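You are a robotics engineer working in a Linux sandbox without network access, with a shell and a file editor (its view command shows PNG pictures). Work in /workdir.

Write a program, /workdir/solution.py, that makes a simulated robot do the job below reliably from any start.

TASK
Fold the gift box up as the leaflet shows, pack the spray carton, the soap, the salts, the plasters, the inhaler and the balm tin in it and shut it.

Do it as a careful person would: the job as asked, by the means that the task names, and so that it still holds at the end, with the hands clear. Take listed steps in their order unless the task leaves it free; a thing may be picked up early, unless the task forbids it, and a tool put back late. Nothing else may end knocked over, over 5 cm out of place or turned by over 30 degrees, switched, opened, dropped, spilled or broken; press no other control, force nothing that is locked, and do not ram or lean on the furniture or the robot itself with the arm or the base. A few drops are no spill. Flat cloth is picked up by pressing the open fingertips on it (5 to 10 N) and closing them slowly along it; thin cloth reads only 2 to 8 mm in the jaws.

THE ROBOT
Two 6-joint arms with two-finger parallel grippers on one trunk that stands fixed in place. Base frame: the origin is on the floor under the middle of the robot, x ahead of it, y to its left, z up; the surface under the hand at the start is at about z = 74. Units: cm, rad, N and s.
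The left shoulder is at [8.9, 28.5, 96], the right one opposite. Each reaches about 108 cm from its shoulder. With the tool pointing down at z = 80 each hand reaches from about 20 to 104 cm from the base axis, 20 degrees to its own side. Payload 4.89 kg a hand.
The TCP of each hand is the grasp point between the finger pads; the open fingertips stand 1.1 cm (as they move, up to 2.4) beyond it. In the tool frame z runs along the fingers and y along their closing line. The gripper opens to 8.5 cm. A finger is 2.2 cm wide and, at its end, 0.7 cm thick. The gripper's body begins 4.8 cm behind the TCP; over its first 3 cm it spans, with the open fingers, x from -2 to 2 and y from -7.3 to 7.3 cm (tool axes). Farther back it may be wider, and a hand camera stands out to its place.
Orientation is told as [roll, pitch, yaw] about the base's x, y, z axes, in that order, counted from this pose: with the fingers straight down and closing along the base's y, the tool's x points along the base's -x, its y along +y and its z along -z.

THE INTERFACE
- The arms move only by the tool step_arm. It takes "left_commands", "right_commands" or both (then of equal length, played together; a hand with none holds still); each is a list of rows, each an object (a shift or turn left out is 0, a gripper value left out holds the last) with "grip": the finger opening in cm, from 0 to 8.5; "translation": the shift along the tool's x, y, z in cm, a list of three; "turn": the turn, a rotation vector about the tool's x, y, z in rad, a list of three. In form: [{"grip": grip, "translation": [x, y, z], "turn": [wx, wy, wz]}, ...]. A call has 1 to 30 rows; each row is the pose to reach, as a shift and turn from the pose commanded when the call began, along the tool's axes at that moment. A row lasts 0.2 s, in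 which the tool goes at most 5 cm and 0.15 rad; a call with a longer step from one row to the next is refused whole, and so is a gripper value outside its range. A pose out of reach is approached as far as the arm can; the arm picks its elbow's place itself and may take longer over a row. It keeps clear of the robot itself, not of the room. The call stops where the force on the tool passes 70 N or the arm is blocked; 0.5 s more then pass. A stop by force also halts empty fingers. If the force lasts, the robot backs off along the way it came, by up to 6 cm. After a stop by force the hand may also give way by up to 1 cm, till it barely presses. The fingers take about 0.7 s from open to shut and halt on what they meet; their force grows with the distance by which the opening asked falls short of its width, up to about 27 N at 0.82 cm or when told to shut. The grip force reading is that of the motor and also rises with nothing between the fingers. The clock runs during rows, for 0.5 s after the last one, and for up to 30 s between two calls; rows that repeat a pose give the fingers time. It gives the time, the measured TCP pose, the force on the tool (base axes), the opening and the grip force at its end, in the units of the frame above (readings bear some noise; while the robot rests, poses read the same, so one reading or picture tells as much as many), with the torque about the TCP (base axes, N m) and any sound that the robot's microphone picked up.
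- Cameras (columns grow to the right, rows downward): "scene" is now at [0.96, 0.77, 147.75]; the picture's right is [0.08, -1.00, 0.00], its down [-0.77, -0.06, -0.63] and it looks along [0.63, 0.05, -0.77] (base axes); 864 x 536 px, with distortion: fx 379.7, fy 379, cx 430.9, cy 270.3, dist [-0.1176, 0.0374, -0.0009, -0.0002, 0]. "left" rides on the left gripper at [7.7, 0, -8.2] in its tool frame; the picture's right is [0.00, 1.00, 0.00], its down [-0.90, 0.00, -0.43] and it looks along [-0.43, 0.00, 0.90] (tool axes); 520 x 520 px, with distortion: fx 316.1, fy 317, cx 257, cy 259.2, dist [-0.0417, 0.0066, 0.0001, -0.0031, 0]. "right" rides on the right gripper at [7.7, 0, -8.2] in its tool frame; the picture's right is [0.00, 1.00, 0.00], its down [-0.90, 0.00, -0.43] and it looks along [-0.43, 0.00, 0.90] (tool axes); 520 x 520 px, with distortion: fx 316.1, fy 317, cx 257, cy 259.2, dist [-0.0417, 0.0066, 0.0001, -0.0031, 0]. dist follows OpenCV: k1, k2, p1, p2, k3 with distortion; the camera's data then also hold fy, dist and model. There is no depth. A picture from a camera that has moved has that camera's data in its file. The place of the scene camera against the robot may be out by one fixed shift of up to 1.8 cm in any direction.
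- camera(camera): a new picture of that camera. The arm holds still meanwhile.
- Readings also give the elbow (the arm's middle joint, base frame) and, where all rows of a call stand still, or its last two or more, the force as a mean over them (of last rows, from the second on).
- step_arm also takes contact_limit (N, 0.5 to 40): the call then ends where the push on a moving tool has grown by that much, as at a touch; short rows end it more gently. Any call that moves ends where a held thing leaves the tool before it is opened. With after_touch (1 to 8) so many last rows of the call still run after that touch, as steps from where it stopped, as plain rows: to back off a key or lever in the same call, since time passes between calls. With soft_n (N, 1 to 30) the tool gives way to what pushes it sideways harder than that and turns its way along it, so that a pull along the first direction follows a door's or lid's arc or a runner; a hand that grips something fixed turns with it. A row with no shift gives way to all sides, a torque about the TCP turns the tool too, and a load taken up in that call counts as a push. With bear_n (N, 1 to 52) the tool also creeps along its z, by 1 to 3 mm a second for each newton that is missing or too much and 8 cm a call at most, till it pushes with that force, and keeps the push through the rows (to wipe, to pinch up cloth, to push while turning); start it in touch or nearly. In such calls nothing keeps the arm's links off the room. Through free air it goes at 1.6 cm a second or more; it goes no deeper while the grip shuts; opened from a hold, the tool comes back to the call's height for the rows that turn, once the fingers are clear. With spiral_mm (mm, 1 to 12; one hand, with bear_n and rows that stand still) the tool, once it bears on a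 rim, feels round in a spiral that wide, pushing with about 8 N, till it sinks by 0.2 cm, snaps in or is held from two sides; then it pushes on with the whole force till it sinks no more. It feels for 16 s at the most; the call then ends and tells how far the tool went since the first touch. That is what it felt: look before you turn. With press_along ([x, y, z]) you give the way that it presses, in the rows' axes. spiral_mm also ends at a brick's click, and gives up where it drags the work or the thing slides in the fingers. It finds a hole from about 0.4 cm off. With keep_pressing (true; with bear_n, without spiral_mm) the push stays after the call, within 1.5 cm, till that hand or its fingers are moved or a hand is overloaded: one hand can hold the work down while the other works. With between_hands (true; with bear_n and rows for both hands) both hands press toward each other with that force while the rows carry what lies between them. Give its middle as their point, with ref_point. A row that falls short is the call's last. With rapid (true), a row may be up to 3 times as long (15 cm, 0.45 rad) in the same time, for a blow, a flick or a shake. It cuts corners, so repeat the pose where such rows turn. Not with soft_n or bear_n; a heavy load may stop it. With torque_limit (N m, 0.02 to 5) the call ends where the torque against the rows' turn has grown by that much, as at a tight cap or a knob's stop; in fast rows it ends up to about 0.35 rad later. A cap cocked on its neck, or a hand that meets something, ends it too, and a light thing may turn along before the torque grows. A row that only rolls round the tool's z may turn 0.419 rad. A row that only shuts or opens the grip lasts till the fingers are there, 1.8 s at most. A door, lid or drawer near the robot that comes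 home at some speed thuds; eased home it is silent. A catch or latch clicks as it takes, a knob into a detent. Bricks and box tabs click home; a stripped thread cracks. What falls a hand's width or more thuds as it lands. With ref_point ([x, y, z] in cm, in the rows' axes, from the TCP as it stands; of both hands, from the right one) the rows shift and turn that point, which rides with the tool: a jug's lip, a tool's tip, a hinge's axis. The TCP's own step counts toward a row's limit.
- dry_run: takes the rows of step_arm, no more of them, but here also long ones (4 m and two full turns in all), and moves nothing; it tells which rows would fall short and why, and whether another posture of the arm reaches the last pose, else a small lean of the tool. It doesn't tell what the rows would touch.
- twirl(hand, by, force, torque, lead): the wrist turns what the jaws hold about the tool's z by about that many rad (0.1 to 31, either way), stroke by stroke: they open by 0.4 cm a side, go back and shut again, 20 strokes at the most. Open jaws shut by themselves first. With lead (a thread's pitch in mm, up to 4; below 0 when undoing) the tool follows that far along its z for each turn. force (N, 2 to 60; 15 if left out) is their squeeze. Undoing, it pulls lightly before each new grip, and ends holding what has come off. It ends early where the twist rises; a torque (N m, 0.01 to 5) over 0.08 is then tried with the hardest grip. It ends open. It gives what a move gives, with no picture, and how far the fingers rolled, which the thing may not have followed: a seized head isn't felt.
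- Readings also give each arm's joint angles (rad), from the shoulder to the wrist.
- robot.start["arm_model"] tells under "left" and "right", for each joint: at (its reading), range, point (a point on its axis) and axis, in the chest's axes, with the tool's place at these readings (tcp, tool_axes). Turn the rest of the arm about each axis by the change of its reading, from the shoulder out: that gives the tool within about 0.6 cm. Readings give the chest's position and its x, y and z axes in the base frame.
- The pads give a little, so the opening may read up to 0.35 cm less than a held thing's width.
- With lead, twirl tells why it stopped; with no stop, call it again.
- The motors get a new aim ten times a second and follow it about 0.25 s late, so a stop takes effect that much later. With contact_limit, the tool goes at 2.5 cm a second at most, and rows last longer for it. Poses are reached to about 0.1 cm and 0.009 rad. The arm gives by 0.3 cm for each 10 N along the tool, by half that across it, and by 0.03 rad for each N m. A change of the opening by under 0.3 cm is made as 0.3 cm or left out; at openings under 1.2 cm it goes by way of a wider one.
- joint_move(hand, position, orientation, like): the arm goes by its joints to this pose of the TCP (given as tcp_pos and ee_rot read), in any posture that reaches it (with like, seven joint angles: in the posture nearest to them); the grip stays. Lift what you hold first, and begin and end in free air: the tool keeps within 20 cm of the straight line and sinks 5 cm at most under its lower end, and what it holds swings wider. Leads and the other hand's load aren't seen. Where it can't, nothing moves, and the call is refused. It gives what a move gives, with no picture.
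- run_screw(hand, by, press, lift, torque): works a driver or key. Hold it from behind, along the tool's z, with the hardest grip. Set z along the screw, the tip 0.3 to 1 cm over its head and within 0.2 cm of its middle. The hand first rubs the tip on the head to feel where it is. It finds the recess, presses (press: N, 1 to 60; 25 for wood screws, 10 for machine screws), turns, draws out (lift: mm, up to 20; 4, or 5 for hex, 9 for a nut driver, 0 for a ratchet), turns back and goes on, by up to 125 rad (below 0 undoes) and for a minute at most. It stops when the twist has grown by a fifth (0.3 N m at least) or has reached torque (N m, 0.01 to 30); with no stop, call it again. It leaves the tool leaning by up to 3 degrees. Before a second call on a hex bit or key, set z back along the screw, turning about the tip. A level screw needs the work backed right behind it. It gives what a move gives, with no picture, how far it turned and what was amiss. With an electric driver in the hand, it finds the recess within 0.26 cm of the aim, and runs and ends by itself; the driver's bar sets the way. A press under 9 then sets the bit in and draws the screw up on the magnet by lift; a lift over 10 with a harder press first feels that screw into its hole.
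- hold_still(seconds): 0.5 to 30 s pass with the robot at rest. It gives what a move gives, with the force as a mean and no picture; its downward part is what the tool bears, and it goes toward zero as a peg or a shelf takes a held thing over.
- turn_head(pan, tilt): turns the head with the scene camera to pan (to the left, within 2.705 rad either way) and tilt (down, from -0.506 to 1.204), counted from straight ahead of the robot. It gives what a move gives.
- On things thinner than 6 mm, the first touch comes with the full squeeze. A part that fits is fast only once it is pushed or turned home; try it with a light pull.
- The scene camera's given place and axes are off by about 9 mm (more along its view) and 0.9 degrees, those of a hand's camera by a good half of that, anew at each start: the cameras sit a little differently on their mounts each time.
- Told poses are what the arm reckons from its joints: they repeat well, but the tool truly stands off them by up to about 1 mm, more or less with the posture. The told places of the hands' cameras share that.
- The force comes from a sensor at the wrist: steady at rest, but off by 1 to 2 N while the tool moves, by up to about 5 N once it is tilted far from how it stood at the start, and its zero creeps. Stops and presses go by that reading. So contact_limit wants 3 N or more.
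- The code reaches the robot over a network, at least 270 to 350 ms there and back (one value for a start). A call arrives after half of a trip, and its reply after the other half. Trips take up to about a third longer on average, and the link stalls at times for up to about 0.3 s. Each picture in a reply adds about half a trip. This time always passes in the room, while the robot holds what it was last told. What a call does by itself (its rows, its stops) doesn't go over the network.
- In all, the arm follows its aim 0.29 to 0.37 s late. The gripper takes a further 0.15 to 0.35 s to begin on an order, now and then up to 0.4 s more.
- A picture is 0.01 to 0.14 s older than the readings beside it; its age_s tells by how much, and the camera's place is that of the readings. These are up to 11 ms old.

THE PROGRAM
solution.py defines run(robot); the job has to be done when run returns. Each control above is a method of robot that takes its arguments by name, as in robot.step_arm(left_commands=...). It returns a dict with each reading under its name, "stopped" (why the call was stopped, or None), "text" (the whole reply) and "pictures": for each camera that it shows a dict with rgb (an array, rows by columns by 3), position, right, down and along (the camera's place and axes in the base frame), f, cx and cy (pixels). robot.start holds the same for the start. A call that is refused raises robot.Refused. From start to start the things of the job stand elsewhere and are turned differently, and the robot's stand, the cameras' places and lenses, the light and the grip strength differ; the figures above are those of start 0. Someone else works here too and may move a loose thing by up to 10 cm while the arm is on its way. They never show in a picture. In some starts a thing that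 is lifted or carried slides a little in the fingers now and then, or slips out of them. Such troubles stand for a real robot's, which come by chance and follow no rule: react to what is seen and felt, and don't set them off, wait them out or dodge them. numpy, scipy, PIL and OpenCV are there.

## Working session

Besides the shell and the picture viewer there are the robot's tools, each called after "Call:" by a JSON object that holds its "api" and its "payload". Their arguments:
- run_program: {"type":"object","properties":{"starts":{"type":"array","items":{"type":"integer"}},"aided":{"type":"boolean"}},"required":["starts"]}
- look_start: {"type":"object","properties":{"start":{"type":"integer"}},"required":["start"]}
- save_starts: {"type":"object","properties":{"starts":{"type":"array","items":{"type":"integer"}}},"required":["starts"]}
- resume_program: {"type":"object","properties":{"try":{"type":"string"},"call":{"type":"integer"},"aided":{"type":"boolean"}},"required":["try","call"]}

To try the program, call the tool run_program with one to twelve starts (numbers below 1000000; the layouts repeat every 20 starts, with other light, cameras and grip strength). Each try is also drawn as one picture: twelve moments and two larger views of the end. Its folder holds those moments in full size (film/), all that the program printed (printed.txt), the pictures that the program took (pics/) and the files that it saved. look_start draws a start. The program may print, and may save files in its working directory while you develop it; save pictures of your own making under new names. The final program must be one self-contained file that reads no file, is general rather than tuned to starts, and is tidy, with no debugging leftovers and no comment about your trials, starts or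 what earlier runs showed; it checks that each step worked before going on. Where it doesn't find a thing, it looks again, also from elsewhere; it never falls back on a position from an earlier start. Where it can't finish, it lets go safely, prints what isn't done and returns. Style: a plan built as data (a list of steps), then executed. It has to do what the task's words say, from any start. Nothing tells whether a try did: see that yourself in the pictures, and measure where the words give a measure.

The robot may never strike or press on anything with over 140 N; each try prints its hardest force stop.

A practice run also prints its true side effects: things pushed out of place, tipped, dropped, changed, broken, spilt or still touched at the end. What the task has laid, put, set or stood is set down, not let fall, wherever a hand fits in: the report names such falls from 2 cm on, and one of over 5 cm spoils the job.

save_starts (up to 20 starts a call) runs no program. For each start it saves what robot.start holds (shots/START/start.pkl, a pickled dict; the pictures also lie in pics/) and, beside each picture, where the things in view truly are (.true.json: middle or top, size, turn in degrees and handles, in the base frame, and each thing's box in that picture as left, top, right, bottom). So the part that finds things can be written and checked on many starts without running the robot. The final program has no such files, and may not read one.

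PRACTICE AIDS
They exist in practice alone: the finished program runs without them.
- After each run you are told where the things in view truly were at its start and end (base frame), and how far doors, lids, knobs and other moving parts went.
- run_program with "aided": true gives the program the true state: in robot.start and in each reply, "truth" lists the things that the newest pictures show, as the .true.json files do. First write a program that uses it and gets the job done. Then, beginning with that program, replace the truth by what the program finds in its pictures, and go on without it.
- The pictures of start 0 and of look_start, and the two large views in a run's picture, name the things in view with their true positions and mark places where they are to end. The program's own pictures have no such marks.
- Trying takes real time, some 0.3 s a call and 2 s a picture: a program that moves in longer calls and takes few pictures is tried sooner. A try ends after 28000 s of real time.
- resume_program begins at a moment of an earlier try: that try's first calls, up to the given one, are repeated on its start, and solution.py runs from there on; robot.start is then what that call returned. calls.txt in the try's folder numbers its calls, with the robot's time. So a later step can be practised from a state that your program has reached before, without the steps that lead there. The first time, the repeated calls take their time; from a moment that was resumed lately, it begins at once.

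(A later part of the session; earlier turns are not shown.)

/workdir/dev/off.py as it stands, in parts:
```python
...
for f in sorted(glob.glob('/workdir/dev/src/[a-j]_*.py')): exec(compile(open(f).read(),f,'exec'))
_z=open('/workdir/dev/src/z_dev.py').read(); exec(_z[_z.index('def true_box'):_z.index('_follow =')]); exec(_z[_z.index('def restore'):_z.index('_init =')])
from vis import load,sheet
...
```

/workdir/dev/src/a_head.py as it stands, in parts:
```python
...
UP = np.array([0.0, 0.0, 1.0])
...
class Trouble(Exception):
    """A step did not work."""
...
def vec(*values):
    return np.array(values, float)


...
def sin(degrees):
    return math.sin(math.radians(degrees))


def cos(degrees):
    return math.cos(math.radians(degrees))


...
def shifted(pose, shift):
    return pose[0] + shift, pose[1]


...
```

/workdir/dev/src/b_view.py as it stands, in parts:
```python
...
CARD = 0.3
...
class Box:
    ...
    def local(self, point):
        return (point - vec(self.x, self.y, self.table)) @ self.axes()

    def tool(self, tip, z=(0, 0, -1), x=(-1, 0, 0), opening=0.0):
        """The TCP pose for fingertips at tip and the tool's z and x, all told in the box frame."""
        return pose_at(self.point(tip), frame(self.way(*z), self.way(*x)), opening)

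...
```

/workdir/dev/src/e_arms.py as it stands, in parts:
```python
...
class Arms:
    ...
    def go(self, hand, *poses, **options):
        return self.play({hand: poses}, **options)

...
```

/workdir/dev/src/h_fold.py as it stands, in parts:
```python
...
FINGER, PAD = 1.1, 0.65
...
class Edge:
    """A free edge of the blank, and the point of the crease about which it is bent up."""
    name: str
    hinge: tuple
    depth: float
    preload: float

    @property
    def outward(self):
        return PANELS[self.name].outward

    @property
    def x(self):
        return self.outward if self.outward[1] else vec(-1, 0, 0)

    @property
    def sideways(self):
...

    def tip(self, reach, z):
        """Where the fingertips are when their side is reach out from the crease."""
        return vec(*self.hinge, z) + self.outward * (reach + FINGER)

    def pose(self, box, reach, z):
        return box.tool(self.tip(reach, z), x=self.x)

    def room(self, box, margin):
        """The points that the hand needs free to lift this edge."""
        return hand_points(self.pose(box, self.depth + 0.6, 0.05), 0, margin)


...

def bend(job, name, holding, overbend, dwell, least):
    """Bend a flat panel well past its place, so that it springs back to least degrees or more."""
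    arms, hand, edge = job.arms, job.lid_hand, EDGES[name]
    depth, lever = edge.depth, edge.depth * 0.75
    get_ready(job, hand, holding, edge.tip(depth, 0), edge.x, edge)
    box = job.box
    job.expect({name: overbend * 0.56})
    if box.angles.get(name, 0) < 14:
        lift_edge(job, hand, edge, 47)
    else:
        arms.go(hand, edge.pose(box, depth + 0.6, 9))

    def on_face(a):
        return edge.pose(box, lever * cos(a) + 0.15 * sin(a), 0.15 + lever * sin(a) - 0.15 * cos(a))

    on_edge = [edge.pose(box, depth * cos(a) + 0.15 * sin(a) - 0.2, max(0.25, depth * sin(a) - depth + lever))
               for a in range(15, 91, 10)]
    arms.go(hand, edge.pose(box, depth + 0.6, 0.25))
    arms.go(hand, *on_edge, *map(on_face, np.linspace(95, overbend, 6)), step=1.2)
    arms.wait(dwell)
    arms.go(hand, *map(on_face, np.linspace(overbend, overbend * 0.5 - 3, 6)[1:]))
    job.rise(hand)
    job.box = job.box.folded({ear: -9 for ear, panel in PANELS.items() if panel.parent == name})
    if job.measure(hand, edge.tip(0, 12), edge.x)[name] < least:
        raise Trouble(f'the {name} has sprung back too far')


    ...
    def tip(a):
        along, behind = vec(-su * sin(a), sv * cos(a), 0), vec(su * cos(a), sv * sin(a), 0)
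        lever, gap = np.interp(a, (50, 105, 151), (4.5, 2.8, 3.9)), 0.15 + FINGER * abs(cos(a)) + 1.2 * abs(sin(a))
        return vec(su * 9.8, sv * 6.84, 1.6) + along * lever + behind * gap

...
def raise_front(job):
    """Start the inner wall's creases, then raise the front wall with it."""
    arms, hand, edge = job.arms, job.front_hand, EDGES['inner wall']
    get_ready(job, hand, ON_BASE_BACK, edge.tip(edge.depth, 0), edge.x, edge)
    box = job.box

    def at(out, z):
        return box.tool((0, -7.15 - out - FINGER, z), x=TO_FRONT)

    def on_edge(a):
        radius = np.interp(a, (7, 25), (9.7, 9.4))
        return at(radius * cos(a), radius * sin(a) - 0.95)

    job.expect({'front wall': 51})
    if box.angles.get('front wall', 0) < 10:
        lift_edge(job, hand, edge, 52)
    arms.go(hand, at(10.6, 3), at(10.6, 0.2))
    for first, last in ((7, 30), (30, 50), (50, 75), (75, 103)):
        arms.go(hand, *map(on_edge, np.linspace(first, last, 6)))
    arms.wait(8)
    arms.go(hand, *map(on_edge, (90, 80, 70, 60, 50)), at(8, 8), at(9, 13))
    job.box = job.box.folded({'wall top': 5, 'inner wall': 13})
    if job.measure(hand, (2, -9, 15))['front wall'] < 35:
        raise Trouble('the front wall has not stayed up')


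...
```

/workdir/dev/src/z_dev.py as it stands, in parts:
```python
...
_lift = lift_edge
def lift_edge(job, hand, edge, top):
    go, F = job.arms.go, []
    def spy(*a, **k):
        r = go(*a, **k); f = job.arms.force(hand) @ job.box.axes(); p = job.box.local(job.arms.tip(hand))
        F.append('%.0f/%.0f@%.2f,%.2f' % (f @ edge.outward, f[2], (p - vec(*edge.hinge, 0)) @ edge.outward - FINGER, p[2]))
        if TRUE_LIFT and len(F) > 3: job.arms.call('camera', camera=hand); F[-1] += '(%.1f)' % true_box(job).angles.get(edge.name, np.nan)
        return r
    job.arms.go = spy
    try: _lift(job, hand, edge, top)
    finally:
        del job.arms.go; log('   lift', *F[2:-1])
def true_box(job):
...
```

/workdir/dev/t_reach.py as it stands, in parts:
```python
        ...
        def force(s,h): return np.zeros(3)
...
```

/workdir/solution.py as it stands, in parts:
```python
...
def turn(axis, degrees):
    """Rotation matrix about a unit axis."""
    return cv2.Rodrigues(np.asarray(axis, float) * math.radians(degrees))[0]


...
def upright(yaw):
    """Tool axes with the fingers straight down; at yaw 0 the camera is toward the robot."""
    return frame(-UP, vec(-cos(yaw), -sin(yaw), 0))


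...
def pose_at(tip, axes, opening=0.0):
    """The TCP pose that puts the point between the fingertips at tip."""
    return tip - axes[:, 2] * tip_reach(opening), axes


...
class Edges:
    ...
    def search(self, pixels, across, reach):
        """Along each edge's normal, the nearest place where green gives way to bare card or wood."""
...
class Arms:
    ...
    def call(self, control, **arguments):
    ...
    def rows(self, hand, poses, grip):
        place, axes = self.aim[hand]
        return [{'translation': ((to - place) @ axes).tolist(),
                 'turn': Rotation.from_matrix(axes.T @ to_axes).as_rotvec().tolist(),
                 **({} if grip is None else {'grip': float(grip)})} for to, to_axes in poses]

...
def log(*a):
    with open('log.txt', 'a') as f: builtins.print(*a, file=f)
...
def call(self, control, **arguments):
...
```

```bash
cd /workdir/dev; python3 - <<'EOF'
p='src/h_fold.py'; s=open(p).read()
a=s.index('def lift_edge('); b=s.index('def bend(')
s=s[:a]+'''def touch_edge(job, hand, edge):
    """Feel the card's top, then its edge from the side; gives how far out and how high the corner touches."""
    arms, box, depth = job.arms, job.box, edge.depth
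    arms.go(hand, edge.on_corner(box, depth - 0.8, 9), edge.on_corner(box, depth - 0.8, 1.8))
    arms.go(hand, edge.on_corner(box, depth - 0.8, -0.3), step=0.2, touch=5)
    level = np.clip(box.local(arms.tip(hand))[2] - CARD + 0.03, -0.05, 0.3)
    arms.go(hand, edge.on_corner(box, depth - 0.8, 1.5), edge.on_corner(box, depth + 0.6, 1.5))
    way = [edge.on_corner(box, depth + out, level + z) for out, z in ((0.6, 0.3), (0.45, 0), (-0.7, 0))]
    touched = arms.go(hand, *way, step=0.1, touch=4)
    reach = (box.local(arms.tip(hand)) - (*edge.hinge, 0)) @ edge.outward - FINGER - PAD * sin(6)
    if not touched or reach > depth + 0.4:
        raise Trouble(f'the finger does not find the edge of the {edge.name}')
    return reach, level


def lift_edge(job, hand, edge, top):
    """Start a crease: one corner of the fingertips grips the edge by pushing it toward the crease, and rises.

    Once the edge is off the table, the other corner steps in below it, where it cannot slide off.
    """
    arms, box, depth = job.arms, job.box, edge.depth
    touched, level = touch_edge(job, hand, edge)
    unloaded, outward = arms.force(hand), box.way(*edge.outward)
    reach, angle, lifted = touched - edge.preload * 0.04, 36 / depth, 0.0

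    def on_arc(a, roll=13, swivel=-4):
        return edge.on_corner(box, reach * cos(a) + 0.1 * sin(a), level + reach * sin(a), roll, swivel)

    arms.go(hand, edge.on_corner(box, touched - 0.25, level), on_arc(1.5, 0, 6),
            *[on_arc(1.5 + (angle - 1.5) * share, 13 * share, 6) for share in np.linspace(0.1, 1, 10)],
            *[on_arc(angle, 13, swivel) for swivel in (4, 2, 0, -2, -4)], step=0.12)
    while True:
        push = (arms.force(hand) - unloaded) @ (outward * cos(angle) + UP * sin(angle))
        before, lifted = lifted, math.degrees(math.asin(np.clip(box.local(arms.tip(hand))[2] / depth, 0, 1)))
        if push < 2 or lifted > top - 2 or angle > 65 or 25 < lifted < before + 1.5:
            break
        reach -= np.clip((edge.preload - push) * 0.04, -0.3, 0.3)
        rise = min(top - lifted, 13)
        arms.go(hand, *map(on_arc, np.linspace(angle, angle + rise, 5)[1:]))
        angle += rise
    arms.go(hand, shifted(arms.aim[hand], outward * 1.5), edge.pose(box, depth + 0.6, reach * sin(angle) + 0.3))
    if push < 2 and lifted < 38:
        raise Trouble(f'the finger has slipped off the {edge.name}')


'''+s[b:]
a=s.index('    @property\n    def sideways'); b=s.index('    def tip(self, reach, z):')
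s=s[:a]+s[b:]
s=s.replace('''    def room(self, box, margin):''','''    def on_corner(self, box, reach, z, roll=0.0, swivel=6.0):
        """The pose for one corner of the fingertips. Roll lowers the other corner; a negative swivel lets it lead."""
        side = vec(-1, 0, 0) if self.outward[1] else vec(0, 1, 0)
        side, up = side * cos(roll) - UP * sin(roll), UP * cos(roll) + side * sin(roll)
        side, out = side * cos(swivel) + self.outward * sin(swivel), self.outward * cos(swivel) - side * sin(swivel)
        corner = vec(*self.hinge, z) + self.outward * (reach + max(0.0, -2 * PAD * sin(swivel)))
        return box.tool(corner + FINGER * out + PAD * side, -up, out * (self.x @ self.outward))

    def room(self, box, margin):''')
s=s.replace('lift_edge(job, hand, edge, 47)','lift_edge(job, hand, edge, 43)').replace('lift_edge(job, hand, edge, 52)','lift_edge(job, hand, edge, 47)')
open(p,'w').write(s)
p='src/z_dev.py'; s=open(p).read()
s=s.replace('len(F) > 3','len(F) > 4').replace('*F[2:-1]','*F[1:2], *F[3:-1]')
open(p,'w').write(s)
EOF
./mk dev stop=4 from=047_start13:3 lift=1
```

```text
047_start13 call 20
```

Call:
{"api": "resume_program", "payload": {"try": "047_start13", "call": 20, "aided": true}}

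```text
start 13: the program ran to its end; ended at 172 s after 52 calls; force stops 0; side effects: gift box is still touched; picture: runs/052_start13/film.png
truly, at the start (base frame, cm): gift box middle [59.9, -2.7, 74.1], turned 15.0 degrees; spray carton middle [73.8, 37.6, 75.6], turned 119.0 degrees; gift box inside top [59.9, -2.6, 74.3], turned 15.0 degrees; soap middle [85.3, 33.6, 75.0], turned 48.0 degrees; salts middle [61.2, -31.4, 75.1], turned -95.0 degrees; plasters middle [81.9, -28.3, 74.8], turned 45.0 degrees; inhaler middle [49.6, -31.0, 75.1], turned -116.0 degrees; balm tin middle [61.2, 32.1, 74.9], turned -145.0 degrees; gift box inner wall middle [63.9, -17.2, 74.1], turned to 0.0 degrees (shut 90.0, open 0.0); gift box wall top middle [63.2, -14.6, 74.1], turned to -0.0 degrees (shut 90.0, open 0.0); gift box left front ear middle [50.9, -15.3, 74.1], turned to -0.0 degrees (shut 90.0, open 0.0); gift box front wall middle [62.5, -12.0, 74.1], turned to -0.0 degrees (shut 90.0, open 0.0); gift box right lid wing middle [65.5, 18.4, 74.1], turned to 0.0 degrees (shut 90.0, open 0.0); gift box lid flap middle [52.7, 23.5, 74.1], turned to 0.0 degrees (shut 90.0, open 0.0); gift box lid middle [55.0, 15.2, 74.1], turned to 0.0 degrees (shut 90.0, open 0.0); gift box right back ear middle [69.0, 9.6, 74.1], turned to 0.0 degrees (shut 90.0, open 0.0)
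truly, at the end (base frame, cm): gift box middle [60.3, -2.7, 74.1], turned 15.0 degrees; spray carton middle [73.8, 37.6, 75.6], turned 119.0 degrees; gift box inside top [60.3, -2.6, 74.3], turned 15.0 degrees; soap middle [85.3, 33.6, 75.0], turned 48.0 degrees; salts middle [61.2, -31.4, 75.1], turned -95.0 degrees; inhaler middle [49.6, -31.0, 75.1], turned -116.0 degrees; balm tin middle [61.2, 32.1, 74.9], turned -145.0 degrees; gift box front wall middle [62.8, -12.0, 74.2], turned to 0.1 degrees (shut 90.0, open 0.0); gift box wall top middle [63.5, -14.6, 74.2], turned to -0.0 degrees (shut 90.0, open 0.0); gift box inner wall middle [64.2, -17.2, 74.2], turned to -0.0 degrees (shut 90.0, open 0.0); gift box left front ear middle [53.3, -14.7, 76.5], turned to -0.3 degrees (shut 90.0, open 0.0); gift box left side middle [50.8, -5.3, 76.6], turned to 84.0 degrees (shut 90.0, open 0.0); gift box right side middle [69.8, -0.2, 76.6], turned to 85.8 degrees (shut 90.0, open 0.0); gift box right front ear middle [72.8, -9.4, 76.5], turned to -9.3 degrees (shut 90.0, open 0.0); gift box back wall middle [57.8, 6.5, 74.1], turned to 0.1 degrees (shut 90.0, open 0.0); gift box right back ear middle [67.7, 9.1, 76.5], turned to -9.4 degrees (shut 90.0, open 0.0)
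truly, parts that move: gift box inner wall turns from 90 (shut) to 0 (open) degrees: 0 at the start, 0 to 0 on the way, -0 at the end; gift box wall top turns from 90 (shut) to 0 (open) degrees: -0 at the start, -0 to -0 on the way, -0 at the end; gift box left front ear turns from 90 (shut) to 0 (open) degrees: -0 at the start, -13.7 to 0.1 on the way, -0.3 at the end; gift box front wall turns from 90 (shut) to 0 (open) degrees: -0 at the start, -0 to 0.1 on the way, 0.1 at the end; gift box right lid wing turns from 90 (shut) to 0 (open) degrees: 0 at the start, 0 to 0 on the way, 0 at the end; gift box lid flap turns from 90 (shut) to 0 (open) degrees: 0 at the start, 0 to 0 on the way, -0 at the end; gift box lid turns from 90 (shut) to 0 (open) degrees: 0 at the start, 0 to 0 on the way, -0 at the end; gift box right back ear turns from 90 (shut) to 0 (open) degrees: 0 at the start, -22 to 0.1 on the way, -9.4 at the end
```

```bash
cd /workdir/dev; ./lg 1; ./mk dev stop=16 from=047_start11:15 lift=1
```

```text
== 052_start13
3 fold the near side up: call 20 t 42
   pic 22 ok 128 4 err -0.04 -0.20 0.2 
   pic 26 ok 104 2 err -0.15 -0.21 -0.3 
   lift 0/2@3.93,0.29 2/1@4.69,0.01 9/-0@4.45,0.29(4.2) 14/-1@4.20,1.03(13.3) 19/3@3.86,1.84(23.3) 20/8@3.36,2.76(35.9) 15/9@2.93,3.26(44.4)
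   pic 49 ok 136 1 err 0.03 -0.23 0.3  | ns=83
4 fold the far side up: call 49 t 113
   pic 51 ok 86 0 err -0.09 -0.13 0.1 
   lift 1/1@4.04,0.30 0/1@4.88,0.02 12/-1@4.70,0.51(6.8) 15/-0@4.51,1.33(16.6) 14/2@4.05,2.41(30.6) 13/6@3.46,3.26(43.2)
   pic 72 ok 79 0 err -0.08 -0.14 0.1  | fs=86
047_start11 call 182
```

Call:
{"api": "resume_program", "payload": {"try": "047_start11", "call": 182, "aided": true}}

```text
start 11: the program ran to its end; ended at 761 s after 150 calls; force stops 0; side effects: none; picture: runs/053_start11/film.png
truly, at the start (base frame, cm): gift box middle [51.2, -14.5, 74.1], turned 151.0 degrees; spray carton middle [59.4, 13.1, 75.6], turned 10.0 degrees; gift box inside top [51.1, -14.6, 74.3], turned 151.0 degrees; soap middle [46.2, 24.3, 75.0], turned 158.0 degrees; salts middle [57.1, -49.2, 75.1], turned 83.0 degrees; plasters middle [48.2, -53.5, 74.8], turned -82.0 degrees; inhaler middle [66.1, -35.7, 75.1], turned 77.0 degrees; balm tin middle [37.6, 5.6, 74.9], turned -97.0 degrees; box leaflet middle [79.5, -0.5, 87.3], turned -90.0 degrees; gift box left lid wing middle [51.6, -36.4, 74.1], turned to 0.0 degrees (shut 90.0, open 0.0); gift box lid flap middle [38.0, -38.2, 74.1], turned to 0.0 degrees (shut 90.0, open 0.0); gift box inner wall middle [58.5, -1.4, 74.1], turned to -0.0 degrees (shut 90.0, open 0.0); purple sample bottle middle [51.6, -64.0, 77.5], turned -78.0 degrees; gift box wall top middle [57.2, -3.7, 74.1], turned to -0.0 degrees (shut 90.0, open 0.0); yellow sample bottle middle [40.6, -65.0, 77.5], turned -105.0 degrees; gift box lid middle [42.1, -30.7, 74.1], turned to -0.0 degrees (shut 90.0, open 0.0)
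truly, at the end (base frame, cm): gift box middle [52.5, -14.9, 74.2], turned 154.0 degrees; spray carton middle [59.4, 13.1, 75.6], turned 10.0 degrees; gift box inside top [52.4, -15.0, 74.3], turned 154.0 degrees; soap middle [46.2, 24.3, 75.0], turned 158.0 degrees; salts middle [57.1, -49.2, 75.1], turned 83.0 degrees; plasters middle [48.2, -53.5, 74.8], turned -82.0 degrees; inhaler middle [66.1, -35.7, 75.1], turned 77.0 degrees; balm tin middle [37.6, 5.6, 74.9], turned -97.0 degrees; gift box lid middle [44.3, -31.6, 74.1], turned to 0.0 degrees (shut 90.0, open 0.0); gift box back wall middle [48.3, -23.5, 74.2], turned to -0.0 degrees (shut 90.0, open 0.0); gift box left lid wing middle [52.1, -35.8, 75.9], turned to 99.5 degrees (shut 90.0, open 0.0); gift box right back ear middle [43.1, -18.1, 76.6], turned to 86.6 degrees (shut 90.0, open 0.0); gift box right lid wing middle [34.3, -27.0, 74.2], turned to 1.4 degrees (shut 90.0, open 0.0); gift box left back ear middle [55.7, -24.3, 76.6], turned to 86.3 degrees (shut 90.0, open 0.0); gift box lid flap middle [40.5, -39.3, 74.2], turned to 0.2 degrees (shut 90.0, open 0.0); gift box right side middle [43.8, -10.6, 76.6], turned to 88.8 degrees (shut 90.0, open 0.0)
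truly, parts that move: gift box left lid wing turns from 90 (shut) to 0 (open) degrees: 0 at the start, 0 to 170.7 on the way, 99.5 at the end; gift box lid flap turns from 90 (shut) to 0 (open) degrees: 0 at the start, 0 to 0.2 on the way, 0.2 at the end; gift box inner wall turns from 90 (shut) to 0 (open) degrees: -0 at the start, -0 to 109.5 on the way, 97.7 at the end; gift box wall top turns from 90 (shut) to 0 (open) degrees: -0 at the start, -0 to 97.6 on the way, 81.4 at the end; gift box lid turns from 90 (shut) to 0 (open) degrees: -0 at the start, -0.2 to 0.2 on the way, 0 at the end; gift box front wall turns from 90 (shut) to 0 (open) degrees: -0 at the start, -0.1 to 90.8 on the way, 89.5 at the end; gift box right lid wing turns from 90 (shut) to 0 (open) degrees: 0 at the start, 0 to 3.1 on the way, 1.4 at the end; gift box back wall turns from 90 (shut) to 0 (open) degrees: -0 at the start, -0.2 to 0.3 on the way, -0 at the end
fold the near wing in: the finger has slipped off the near wing
fold the near wing in: the finger has slipped off the near wing
fold the near wing in: the finger has slipped off the near wing
fold the near wing in: the near wing has sprung back too far
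fold the near wing in: the near wing has sprung back too far
Not done: fold the near wing in; fold the flap in; raise the back wall and the lid; pack the soap; pack the balm tin; pack the inhaler; pack the plasters; pack the salts; pack the spray carton; shut the lid
```

```bash
cd /workdir/dev; ./lg 1
```

```text
== 053_start11
15 fold the near wing in: call 182 t 482
   pic 184 ok 91 1 err 0.06 -0.15 -0.4 fbe 91/86
   off 189 right 0.0 cm 0.0 deg [-5.8  4.  -0.5] [0. 0. 0.] ["right hand out of reach, approached as far as the arm can: row 13 (row 13: the arm would meet the robot's body; short by 0.1 cm and 0.052 rad)", "right joints allow a turn about the tool's z of: [2.
   off 191 right 0.0 cm 0.0 deg [-5.6  3.7 -0.5] [0. 0. 0.] ["right hand out of reach, approached as far as the arm can: row 1 (row 1: the arm would meet the robot's body; short by 0.3 cm and 0.07 rad)", "right joints allow a turn about the tool's z of: [2.269
   off 193 right 0.0 cm 0.0 deg [-5.6  3.8 -0.6] [0. 0. 0.] ["right hand out of reach, approached as far as the arm can: row 1 (row 1: the arm would meet the robot's body; short by 0.5 cm and 0.07 rad)", "right joints allow a turn about the tool's z of: [2.269
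   off 195 right 0.0 cm 0.0 deg [-5.4  3.5 -0.5] [0. 0. 0.] ["right hand out of reach, approached as far as the arm can: row 1 (row 1: the arm would meet the robot's body; short by 0.7 cm and 0.07 rad)", "right joints allow a turn about the tool's z of: [2.269
   off 197 right 0.0 cm 0.0 deg [-5.3  3.4 -0.7] [0. 0. 0.] ["right hand out of reach, approached as far as the arm can: row 1 (row 1: the arm would meet the robot's body; short by 0.9 cm and 0.07 rad)", "right joints allow a turn about the tool's z of: [2.269
   off 199 right 0.0 cm 0.0 deg [-5.2  3.2 -0.8] [0. 0. 0.] ["right hand out of reach, approached as far as the arm can: row 1 (row 1: the arm would meet the robot's body; short by 1.1 cm and 0.07 rad)", "right joints allow a turn about the tool's z of: [2.269
   off 201 right 0.0 cm 0.0 deg [-4.4  0.5 -1. ] [0. 0. 0.] ["right hand out of reach, approached as far as the arm can: row 1 (row 1: the arm would meet the robot's body; short by 1.4 cm and 0.0 rad)", "right joints allow a turn about the tool's z of: [2.269,
   lift 0/-0@3.16,0.32 0/-1@4.39,0.06 7/-0@3.91,0.21(3.0) 7/-0@3.90,0.21(3.0) 7/-1@3.89,0.21(3.0) 6/-0@3.88,0.21(3.0) 6/-1@3.87,0.21(3.0) 6/-1@3.87,0.21(3.0)
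!! fold the near wing in: the finger has slipped off the near wing
   pic 209 ok 162 8 err -0.14 -0.10 0.1  | nw=2
   pic 213 ok 93 1 err 0.07 -0.15 -0.3  | nw=-1
   off 218 right 0.0 cm 0.0 deg [-4.7  3.2 -1.2] [0. 0. 0.] ["right hand out of reach, approached as far as the arm can: row 14 (row 14: the arm would meet the robot's body; short by 0.2 cm and 0.07 rad)", "right joints allow a turn about the tool's z of: [2.2
   off 220 right 0.0 cm 0.0 deg [-4.6  3.  -1.3] [0. 0. 0.] ["right hand out of reach, approached as far as the arm can: row 1 (row 1: the arm would meet the robot's body; short by 0.3 cm and 0.07 rad)", "right joints allow a turn about the tool's z of: [2.269
   off 222 right 0.0 cm 0.0 deg [-4.6  2.9 -1.4] [0. 0. 0.] ["right hand out of reach, approached as far as the arm can: row 1 (row 1: the arm would meet the robot's body; short by 0.5 cm and 0.07 rad)", "right joints allow a turn about the tool's z of: [2.269
   off 224 right 0.0 cm 0.0 deg [-4.5  2.6 -1.3] [0. 0. 0.] ["right hand out of reach, approached as far as the arm can: row 1 (row 1: the arm would meet the robot's body; short by 0.7 cm and 0.07 rad)", "right joints allow a turn about the tool's z of: [2.269
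   off 226 right 0.0 cm 0.0 deg [-4.5  2.3 -1.1] [0. 0. 0.] ["right hand out of reach, approached as far as the arm can: row 1 (row 1: the arm would meet the robot's body; short by 0.9 cm and 0.07 rad)", "right joints allow a turn about the tool's z of: [2.269
   off 228 right 0.0 cm 0.0 deg [-4.4  2.4 -1.4] [0. 0. 0.] ["right hand out of reach, approached as far as the arm can: row 1 (row 1: the arm would meet the robot's body; short by 1.5 cm and 0.0 rad)", "right joints allow a turn about the tool's z of: [2.269,
   lift -0/0@3.17,0.35 -1/-0@4.37,0.04 6/-1@3.84,0.27(3.1) 5/-1@3.84,0.27(3.1) 5/-1@3.84,0.27(3.1) 5/-1@3.83,0.27(3.1) 5/-1@3.82,0.27(3.1)
!! fold the near wing in: the finger has slipped off the near wing
   pic 236 ok 166 8 err -0.11 -0.07 0.2  | nw=1
   pic 240 ok 92 1 err 0.06 -0.19 -0.2  | nw=-1
   off 245 right 0.0 cm 0.0 deg [-5.8  0.7 -1.2] [0. 0. 0.] ["right hand out of reach, approached as far as the arm can: row 14 (row 14: the arm would meet the robot's body; short by 0.2 cm and 0.07 rad)", "right joints allow a turn about the tool's z of: [2.4
   off 247 right 0.0 cm 0.0 deg [-5.6  0.9 -1.3] [0. 0. 0.] ["right hand out of reach, approached as far as the arm can: row 1 (row 1: the arm would meet the robot's body; short by 0.3 cm and 0.07 rad)", "right joints allow a turn about the tool's z of: [2.443
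   off 249 right 0.0 cm 0.0 deg [-6.3  0.4 -0.8] [0. 0. 0.] ["right hand out of reach, approached as far as the arm can: row 1 (row 1: the arm would meet the robot's body; short by 0.5 cm and 0.07 rad)", "right joints allow a turn about the tool's z of: [0.0, 
   off 251 right 0.0 cm 0.0 deg [-5.9  0.3 -0.8] [0. 0. 0.] ["right hand out of reach, approached as far as the arm can: row 1 (row 1: the arm would meet the robot's body; short by 0.7 cm and 0.07 rad)", "right joints allow a turn about the tool's z of: [0.0, 
   off 253 right 0.0 cm 0.0 deg [-6.1  0.4 -1. ] [0. 0. 0.] ["right hand out of reach, approached as far as the arm can: row 1 (row 1: the arm would meet the robot's body; short by 0.9 cm and 0.07 rad)", "right joints allow a turn about the tool's z of: [0.0, 
   off 255 right 0.0 cm 0.0 deg [-5.9  0.2 -1.2] [0. 0. 0.] ["right hand out of reach, approached as far as the arm can: row 1 (row 1: the arm would meet the robot's body; short by 1.5 cm and 0.0 rad)", "right joints allow a turn about the tool's z of: [0.0, -
   lift -0/-1@3.25,0.32 -2/1@4.37,0.03 5/-1@3.88,0.23(3.0) 5/-1@3.87,0.23(3.0) 6/-1@3.85,0.22(2.9) 5/-1@3.85,0.22(2.9) 6/-1@3.84,0.22(2.9)
!! fold the near wing in: the finger has slipped off the near wing
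   pic 263 ok 172 16 err -0.12 -0.09 0.3  | nw=1
   pic 267 ok 91 1 err 0.05 -0.16 0.0  | nw=-1
   off 272 right 0.0 cm 0.0 deg [-8.8  2.7 -0.5] [0. 0. 0.] ["right hand out of reach, approached as far as the arm can: row 15 (row 15: the arm would meet the robot's body; short by 0.2 cm and 0.07 rad)", "right joints allow a turn about the tool's z of: [2.4
   off 274 right 0.0 cm 0.0 deg [-8.8  2.9 -0.6] [0. 0. 0.] ["right hand out of reach, approached as far as the arm can: row 1 (row 1: the arm would meet the robot's body; short by 0.3 cm and 0.07 rad)", "right joints allow a turn about the tool's z of: [2.443
   off 276 right 0.0 cm 0.0 deg [-8.6  2.7 -0.4] [0. 0. 0.] ["right hand out of reach, approached as far as the arm can: row 1 (row 1: the arm would meet the robot's body; short by 0.5 cm and 0.07 rad)", "right joints allow a turn about the tool's z of: [2.443
   off 278 right 0.0 cm 0.0 deg [-8.4  2.5 -0.7] [0. 0. 0.] ["right hand out of reach, approached as far as the arm can: row 1 (row 1: the arm would meet the robot's body; short by 0.7 cm and 0.07 rad)", "right joints allow a turn about the tool's z of: [2.443
   off 280 right 0.0 cm 0.0 deg [-8.3  2.4 -0.8] [0. 0. 0.] ["right hand out of reach, approached as far as the arm can: row 1 (row 1: the arm would meet the robot's body; short by 0.9 cm and 0.07 rad)", "right joints allow a turn about the tool's z of: [2.443
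   off 282 right 0.0 cm 0.0 deg [-8.1  2.2 -0.6] [0. 0. 0.] ["right hand out of reach, approached as far as the arm can: row 1 (row 1: the arm would meet the robot's body; short by 1.0 cm and 0.07 rad)", "right joints allow a turn about the tool's z of: [2.443
   off 284 right 0.0 cm 0.0 deg [-8.   2.3 -0.6] [0. 0. 0.] ["right hand out of reach, approached as far as the arm can: row 1 (row 1: the arm would meet the robot's body; short by 1.5 cm and 0.0 rad)", "right joints allow a turn about the tool's z of: [2.443,
   lift -0/-0@3.19,0.33 -0/-0@4.14,0.06 9/-0@3.75,0.18(2.9) 9/-1@3.75,0.18(2.9) 9/-0@3.74,0.18(2.9) 9/-1@3.74,0.18(2.9) 8/-1@3.73,0.18(2.9) 8/-1@3.72,0.18(2.9)
   pic 292 ok 90 1 err 0.01 -0.10 -0.2  | nw=3
!! fold the near wing in: the near wing has sprung back too far
   pic 299 ok 158 5 err -0.11 -0.12 0.3 
   pic 303 ok 92 1 err 0.06 -0.19 -0.1 
   off 308 right 0.0 cm 0.0 deg [-8.8  3.6  0. ] [0. 0. 0.] ["right hand out of reach, approached as far as the arm can: row 15 (row 15: the arm would meet the robot's body; short by 0.2 cm and 0.07 rad)", "right joints allow a turn about the tool's z of: [2.4
   off 310 right 0.0 cm 0.0 deg [-8.8  3.5 -0.1] [0. 0. 0.] ["right hand out of reach, approached as far as the arm can: row 1 (row 1: the arm would meet the robot's body; short by 0.3 cm and 0.07 rad)", "right joints allow a turn about the tool's z of: [2.443
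   off 312 right 0.0 cm 0.0 deg [-8.6  3.3  0. ] [0. 0. 0.] ["right hand out of reach, approached as far as the arm can: row 1 (row 1: the arm would meet the robot's body; short by 0.5 cm and 0.07 rad)", "right joints allow a turn about the tool's z of: [2.443
   off 314 right 0.0 cm 0.0 deg [-8.4  3.3 -0.2] [0. 0. 0.] ["right hand out of reach, approached as far as the arm can: row 1 (row 1: the arm would meet the robot's body; short by 0.7 cm and 0.07 rad)", "right joints allow a turn about the tool's z of: [2.443
   off 316 right 0.0 cm 0.0 deg [-8.5  3.1 -0.1] [0. 0. 0.] ["right hand out of reach, approached as far as the arm can: row 1 (row 1: the arm would meet the robot's body; short by 0.9 cm and 0.07 rad)", "right joints allow a turn about the tool's z of: [2.443
   off 318 right 0.0 cm 0.0 deg [-8.4  3.   0.2] [0. 0. 0.] ["right hand out of reach, approached as far as the arm can: row 1 (row 1: the arm would meet the robot's body; short by 1.1 cm and 0.07 rad)", "right joints allow a turn about the tool's z of: [2.443
   off 320 right 0.0 cm 0.0 deg [-7.9  2.8 -0.1] [0. 0. 0.] ["right hand out of reach, approached as far as the arm can: row 1 (row 1: the arm would meet the robot's body; short by 1.5 cm and 0.0 rad)", "right joints allow a turn about the tool's z of: [2.443,
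   lift -1/-1@3.20,0.35 -1/-0@4.22,0.07 9/0@3.78,0.20(2.4) 9/-0@3.78,0.20(2.4) 9/0@3.78,0.20(2.4) 9/-0@3.77,0.20(2.4) 9/-0@3.77,0.20(2.4) 9/0@3.76,0.19(2.4)
   pic 328 ok 85 1 err -0.02 -0.15 -0.4  | nw=3
!! fold the near wing in: the near wing has sprung back too far
!! Not done: fold the near wing in; fold the flap in; raise the back wall and the lid; pack the soap; pack the balm tin; pack the inhaler; pack the plasters; pack the salts; pack the spray carton; shut the lid
fold the near wing in: the finger has slipped off the near wing
fold the near wing in: the finger has slipped off the near wing
fold the near wing in: the near wing has sprung back too far
fold the near wing in: the near wing has sprung back too far
Not done: fold the near wing in; fold the flap in; raise the back wall and the lid; pack the soap; pack the balm tin; pack the inhaler; pack the plasters; pack the salts; pack the spray carton; shut t
```

```bash
cd /workdir/dev; ./mk dev stop=15 from=047_start11:15; cat >> ../solution.py <<'EOF'

def touch_edge(job, hand, edge):
    arms, box = job.arms, job.box
    def dry(hand, poses):
        r = arms.call('dry_run', **{hand + '_commands': arms.rows(hand, poses, None)}); return r['text']
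    def limit(hand, y, axes, z=0):
        poses = [pose_at(vec(x, y, box.table + z), axes) for x in np.arange(42, 13, -1.0)]
        t = dry(hand, poses); m = re.search(r'rows? (\d+)', t)
        return (43 - int(m.group(1))) if m and 'short' in t else t[:60]
    log(dry(hand, [pose_at(vec(x, -25, box.table), upright(-29)) for x in np.arange(42, 13, -1.0)])[:700])
    for yaw in (-30, 0, 30, 60, 90, -60, -90):
        log('yaw', yaw, [limit(hand, y, upright(yaw)) for y in (0, -10, -20, -25, -30, -35, -45)])
    for lean in (6, 13):
        log('lean out', lean, [limit(hand, y, turn(vec(0, 1, 0), lean) @ upright(-30)) for y in (0, -10, -20, -25, -30, -35, -45)])
    log('z12', [limit(hand, y, upright(-30), 12) for y in (0, -10, -20, -25, -30, -35, -45)])
    raise SystemExit
EOF
```

```text
047_start11 call 182
```

Call:
{"api": "resume_program", "payload": {"try": "047_start11", "call": 182, "aided": true}}

```text
start 11: the program ran to its end; ended at 513 s after 73 calls; force stops 0; side effects: gift box lid is still touched; picture: runs/054_start11/film.png
truly, at the start (base frame, cm): gift box middle [51.2, -14.5, 74.1], turned 151.0 degrees; spray carton middle [59.4, 13.1, 75.6], turned 10.0 degrees; gift box inside top [51.1, -14.6, 74.3], turned 151.0 degrees; soap middle [46.2, 24.3, 75.0], turned 158.0 degrees; salts middle [57.1, -49.2, 75.1], turned 83.0 degrees; plasters middle [48.2, -53.5, 74.8], turned -82.0 degrees; inhaler middle [66.1, -35.7, 75.1], turned 77.0 degrees; balm tin middle [37.6, 5.6, 74.9], turned -97.0 degrees; box leaflet middle [79.5, -0.5, 87.3], turned -90.0 degrees; gift box left lid wing middle [51.6, -36.4, 74.1], turned to 0.0 degrees (shut 90.0, open 0.0); gift box lid flap middle [38.0, -38.2, 74.1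], turned to 0.0 degrees (shut 90.0, open 0.0); gift box inner wall middle [58.5, -1.4, 74.1], turned to -0.0 degrees (shut 90.0, open 0.0); purple sample bottle middle [51.6, -64.0, 77.5], turned -78.0 degrees; gift box wall top middle [57.2, -3.7, 74.1], turned to -0.0 degrees (shut 90.0, open 0.0); yellow sample bottle middle [40.6, -65.0, 77.5], turned -105.0 degrees; gift box lid middle [42.1, -30.7, 74.1], turned to -0.0 degrees (shut 90.0, open 0.0)
truly, at the end (base frame, cm): gift box middle [51.7, -14.7, 74.2], turned 151.0 degrees; spray carton middle [59.4, 13.1, 75.6], turned 10.0 degrees; gift box inside top [51.6, -14.9, 74.3], turned 151.0 degrees; salts middle [57.1, -49.2, 75.1], turned 83.0 degrees; plasters middle [48.2, -53.5, 74.8], turned -82.0 degrees; inhaler middle [66.1, -35.7, 75.1], turned 77.0 degrees; balm tin middle [37.6, 5.6, 74.9], turned -97.0 degrees; gift box lid middle [42.7, -31.1, 74.1], turned to 0.2 degrees (shut 90.0, open 0.0); gift box back wall middle [47.1, -23.1, 74.1], turned to -0.2 degrees (shut 90.0, open 0.0); gift box left lid wing middle [50.4, -35.6, 75.9], turned to 99.7 degrees (shut 90.0, open 0.0); gift box right back ear middle [42.2, -17.5, 76.6], turned to 86.7 degrees (shut 90.0, open 0.0); gift box right lid wing middle [32.9, -26.0, 74.2], turned to 0.5 degrees (shut 90.0, open 0.0); gift box lid flap middle [38.6, -38.6, 74.1], turned to 0.1 degrees (shut 90.0, open 0.0); gift box right side middle [43.2, -10.1, 76.6], turned to 88.8 degrees (shut 90.0, open 0.0); gift box left side middle [60.2, -19.4, 76.6], turned to 88.8 degrees (shut 90.0, open 0.0); gift box inner wall middle [54.8, -9.1, 76.7], turned to 97.6 degrees (shut 90.0, open 0.0)
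truly, parts that move: gift box left lid wing turns from 90 (shut) to 0 (open) degrees: 0 at the start, 0 to 99.7 on the way, 99.7 at the end; gift box lid flap turns from 90 (shut) to 0 (open) degrees: 0 at the start, 0 to 0.1 on the way, 0.1 at the end; gift box inner wall turns from 90 (shut) to 0 (open) degrees: -0 at the start, -0 to 97.6 on the way, 97.6 at the end; gift box wall top turns from 90 (shut) to 0 (open) degrees: -0 at the start, -0 to -0 on the way, -0 at the end; gift box lid turns from 90 (shut) to 0 (open) degrees: -0 at the start, -0 to 0.2 on the way, 0.2 at the end; gift box back wall turns from 90 (shut) to 0 (open) degrees: -0.2 at the start, -0.2 to -0.2 on the way, -0.2 at the end; gift box right back ear turns from 90 (shut) to 0 (open) degrees: 86.7 at the start, 86.7 to 86.7 on the way, 86.7 at the end; gift box left back ear turns from 90 (shut) to 0 (open) degrees: 86.5 at the start, 86.5 to 86.5 on the way, 86.5 at the end
```

```bash
cd /workdir/dev; ./lg 1 700
```

```text
== 054_start11
15 fold the near wing in: call 182 t 482
   pic 184 ok 91 2 err 0.05 -0.16 -0.4 
right hand would fall short: row 16, 17, 18, 19, 20, 21, 22, 23, 24, 25, 26, 27, 28, 29 (row 16: the arm would meet the robot's body; short by 0.5 cm and 0.0 rad; no clear posture reaches the last pose from here)
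yaw -30 [42, 42, 42, 27, 30, 32, 32]
yaw 0 [42, 42, 42, 27, 30, 32, 32]
yaw 30 [42, 42, 42, 27, 30, 32, 32]
yaw 60 [42, 42, 42, 27, 30, 32, 32]
yaw 90 [42, 42, 42, 27, 30, 32, 32]
yaw -60 [42, 42, 42, 27, 30, 32, 32]
yaw -90 [42, 42, 42, 27, 30, 32, 32]
lean out 6 [42, 42, 42, 42, 27, 29, 30]
lean out 13 [42, 42, 42, 42, 24, 25, 26]
z12 [42, 42, 42, 42, 23, 26, 27]
   lift
```

```bash
cd /workdir/dev; wc -l src/*.py; cat mk; cat sm
```

```text
   92 src/a_head.py
  371 src/b_view.py
  152 src/c_things.py
   74 src/d_site.py
  105 src/e_arms.py
  210 src/f_job.py
  234 src/g_carry.py
  381 src/h_fold.py
   74 src/k_plan.py
  127 src/z_dev.py
 1820 total
#!/usr/bin/env python3
# mk real | mk dev [stop=N] [from=RUN:STEP]
import sys,glob,base64,zlib,pickle,py_compile
src=''.join(open(f).read() for f in sorted(glob.glob('/workdir/dev/src/[a-y]_*.py')))
if sys.argv[1]=='dev':
    o=dict(a.split('=') for a in sys.argv[2:]); c=''
    if 'stop' in o: c+='STOP_AFTER = %s\n'%o['stop']
    if 'lift' in o: c+='TRUE_LIFT = True\n'
    if 'from' in o:
        r,k=o['from'].split(':'); d=glob.glob('/workdir/runs/%s*'%r)[0]; z=open(d+'/state%02d.z'%int(k),'rb').read()
        c+='RESUME = (%d, %r)\n'%(int(k),base64.b64encode(z).decode()); print(d.split('/')[-1],'call',pickle.loads(zlib.decompress(z))['calls'])
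    src+=open('/workdir/dev/src/z_dev.py').read().replace('#@CONFIG\n',c)
open('/workdir/solution.py','w').write(src); py_compile.compile('/workdir/solution.py',doraise=True)
#!/usr/bin/env python3
# sm n : short summary of the last n runs (problems only)
import sys,glob,re
for d in sorted(glob.glob('/workdir/runs/*'),key=lambda d:(d.split('/')[-1].split('_')[0],int(d.split('start')[-1])))[-int(sys.argv[1]):]:
    print('==',d.split('/')[-1]); step=''; ang=[]; 
    try: L=open(d+'/log.txt').read().replace('np.float64','').splitlines()
    except Exception: continue
    prev=''
    for l in L:
        m=re.match(r'(\d+) .*call (\d+)',l)
        if m: step='%s@%s'%m.groups(); continue
        m=re.match(r'\s+pic \d+ (\w+) (\d+) (\d+) err (\S+) (\S+) (\S+)(.*)',l)
        if m:
            if '|' in l: ang+=[x.strip().split('=')[1] for x in l.split('|')[1:]]
            big=[x for x in re.findall(r'(\w+) (-?\d+)/(-?\d+)',m[7]) if abs(int(x[1])-int(x[2]))>(13 if x[0] in('flap','wt','iw') else 7)]
            if m[1]!='ok' or max(abs(float(m[4])),abs(float(m[5])))>0.38 or abs(float(m[6]))>1.2 or big: print(' ',step,l.strip()[:150])
        elif 'lift' in l and '!!' not in l: prev=l
        elif l.startswith(('   seat','   placed')):
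            x=[float(v) for v in re.findall(r'-?\d+\.\d*',l)]
            if l.startswith('   placed'): bad='False' in l or x[0]<0.3 or x[1]>0.15 or max(map(abs,x[2:]),default=0)>0.42
            else: bad=max(map(abs,x))>0.38
            if bad or len(sys.argv)>2: print(' ',step,l.strip())
        elif 'held thing' in l and step.startswith('12') or 'click, click' in l and step.startswith(('12','13')): pass
        elif 'table ' in l and '!!' not in l: print(' ',l.strip()[:33])
        elif 'in box' in l:
            if len(sys.argv)>2: print(' ',l.strip())
        else:
            print(' ',step,l.strip()[:170], prev.strip() if 'sprung' in l or 'slipped off' in l else '')
    print('  angles',*ang,'| last',step)
    p=open(d+'/printed.txt').read()
    if 'Traceback' in p: print(p[-700:])
```

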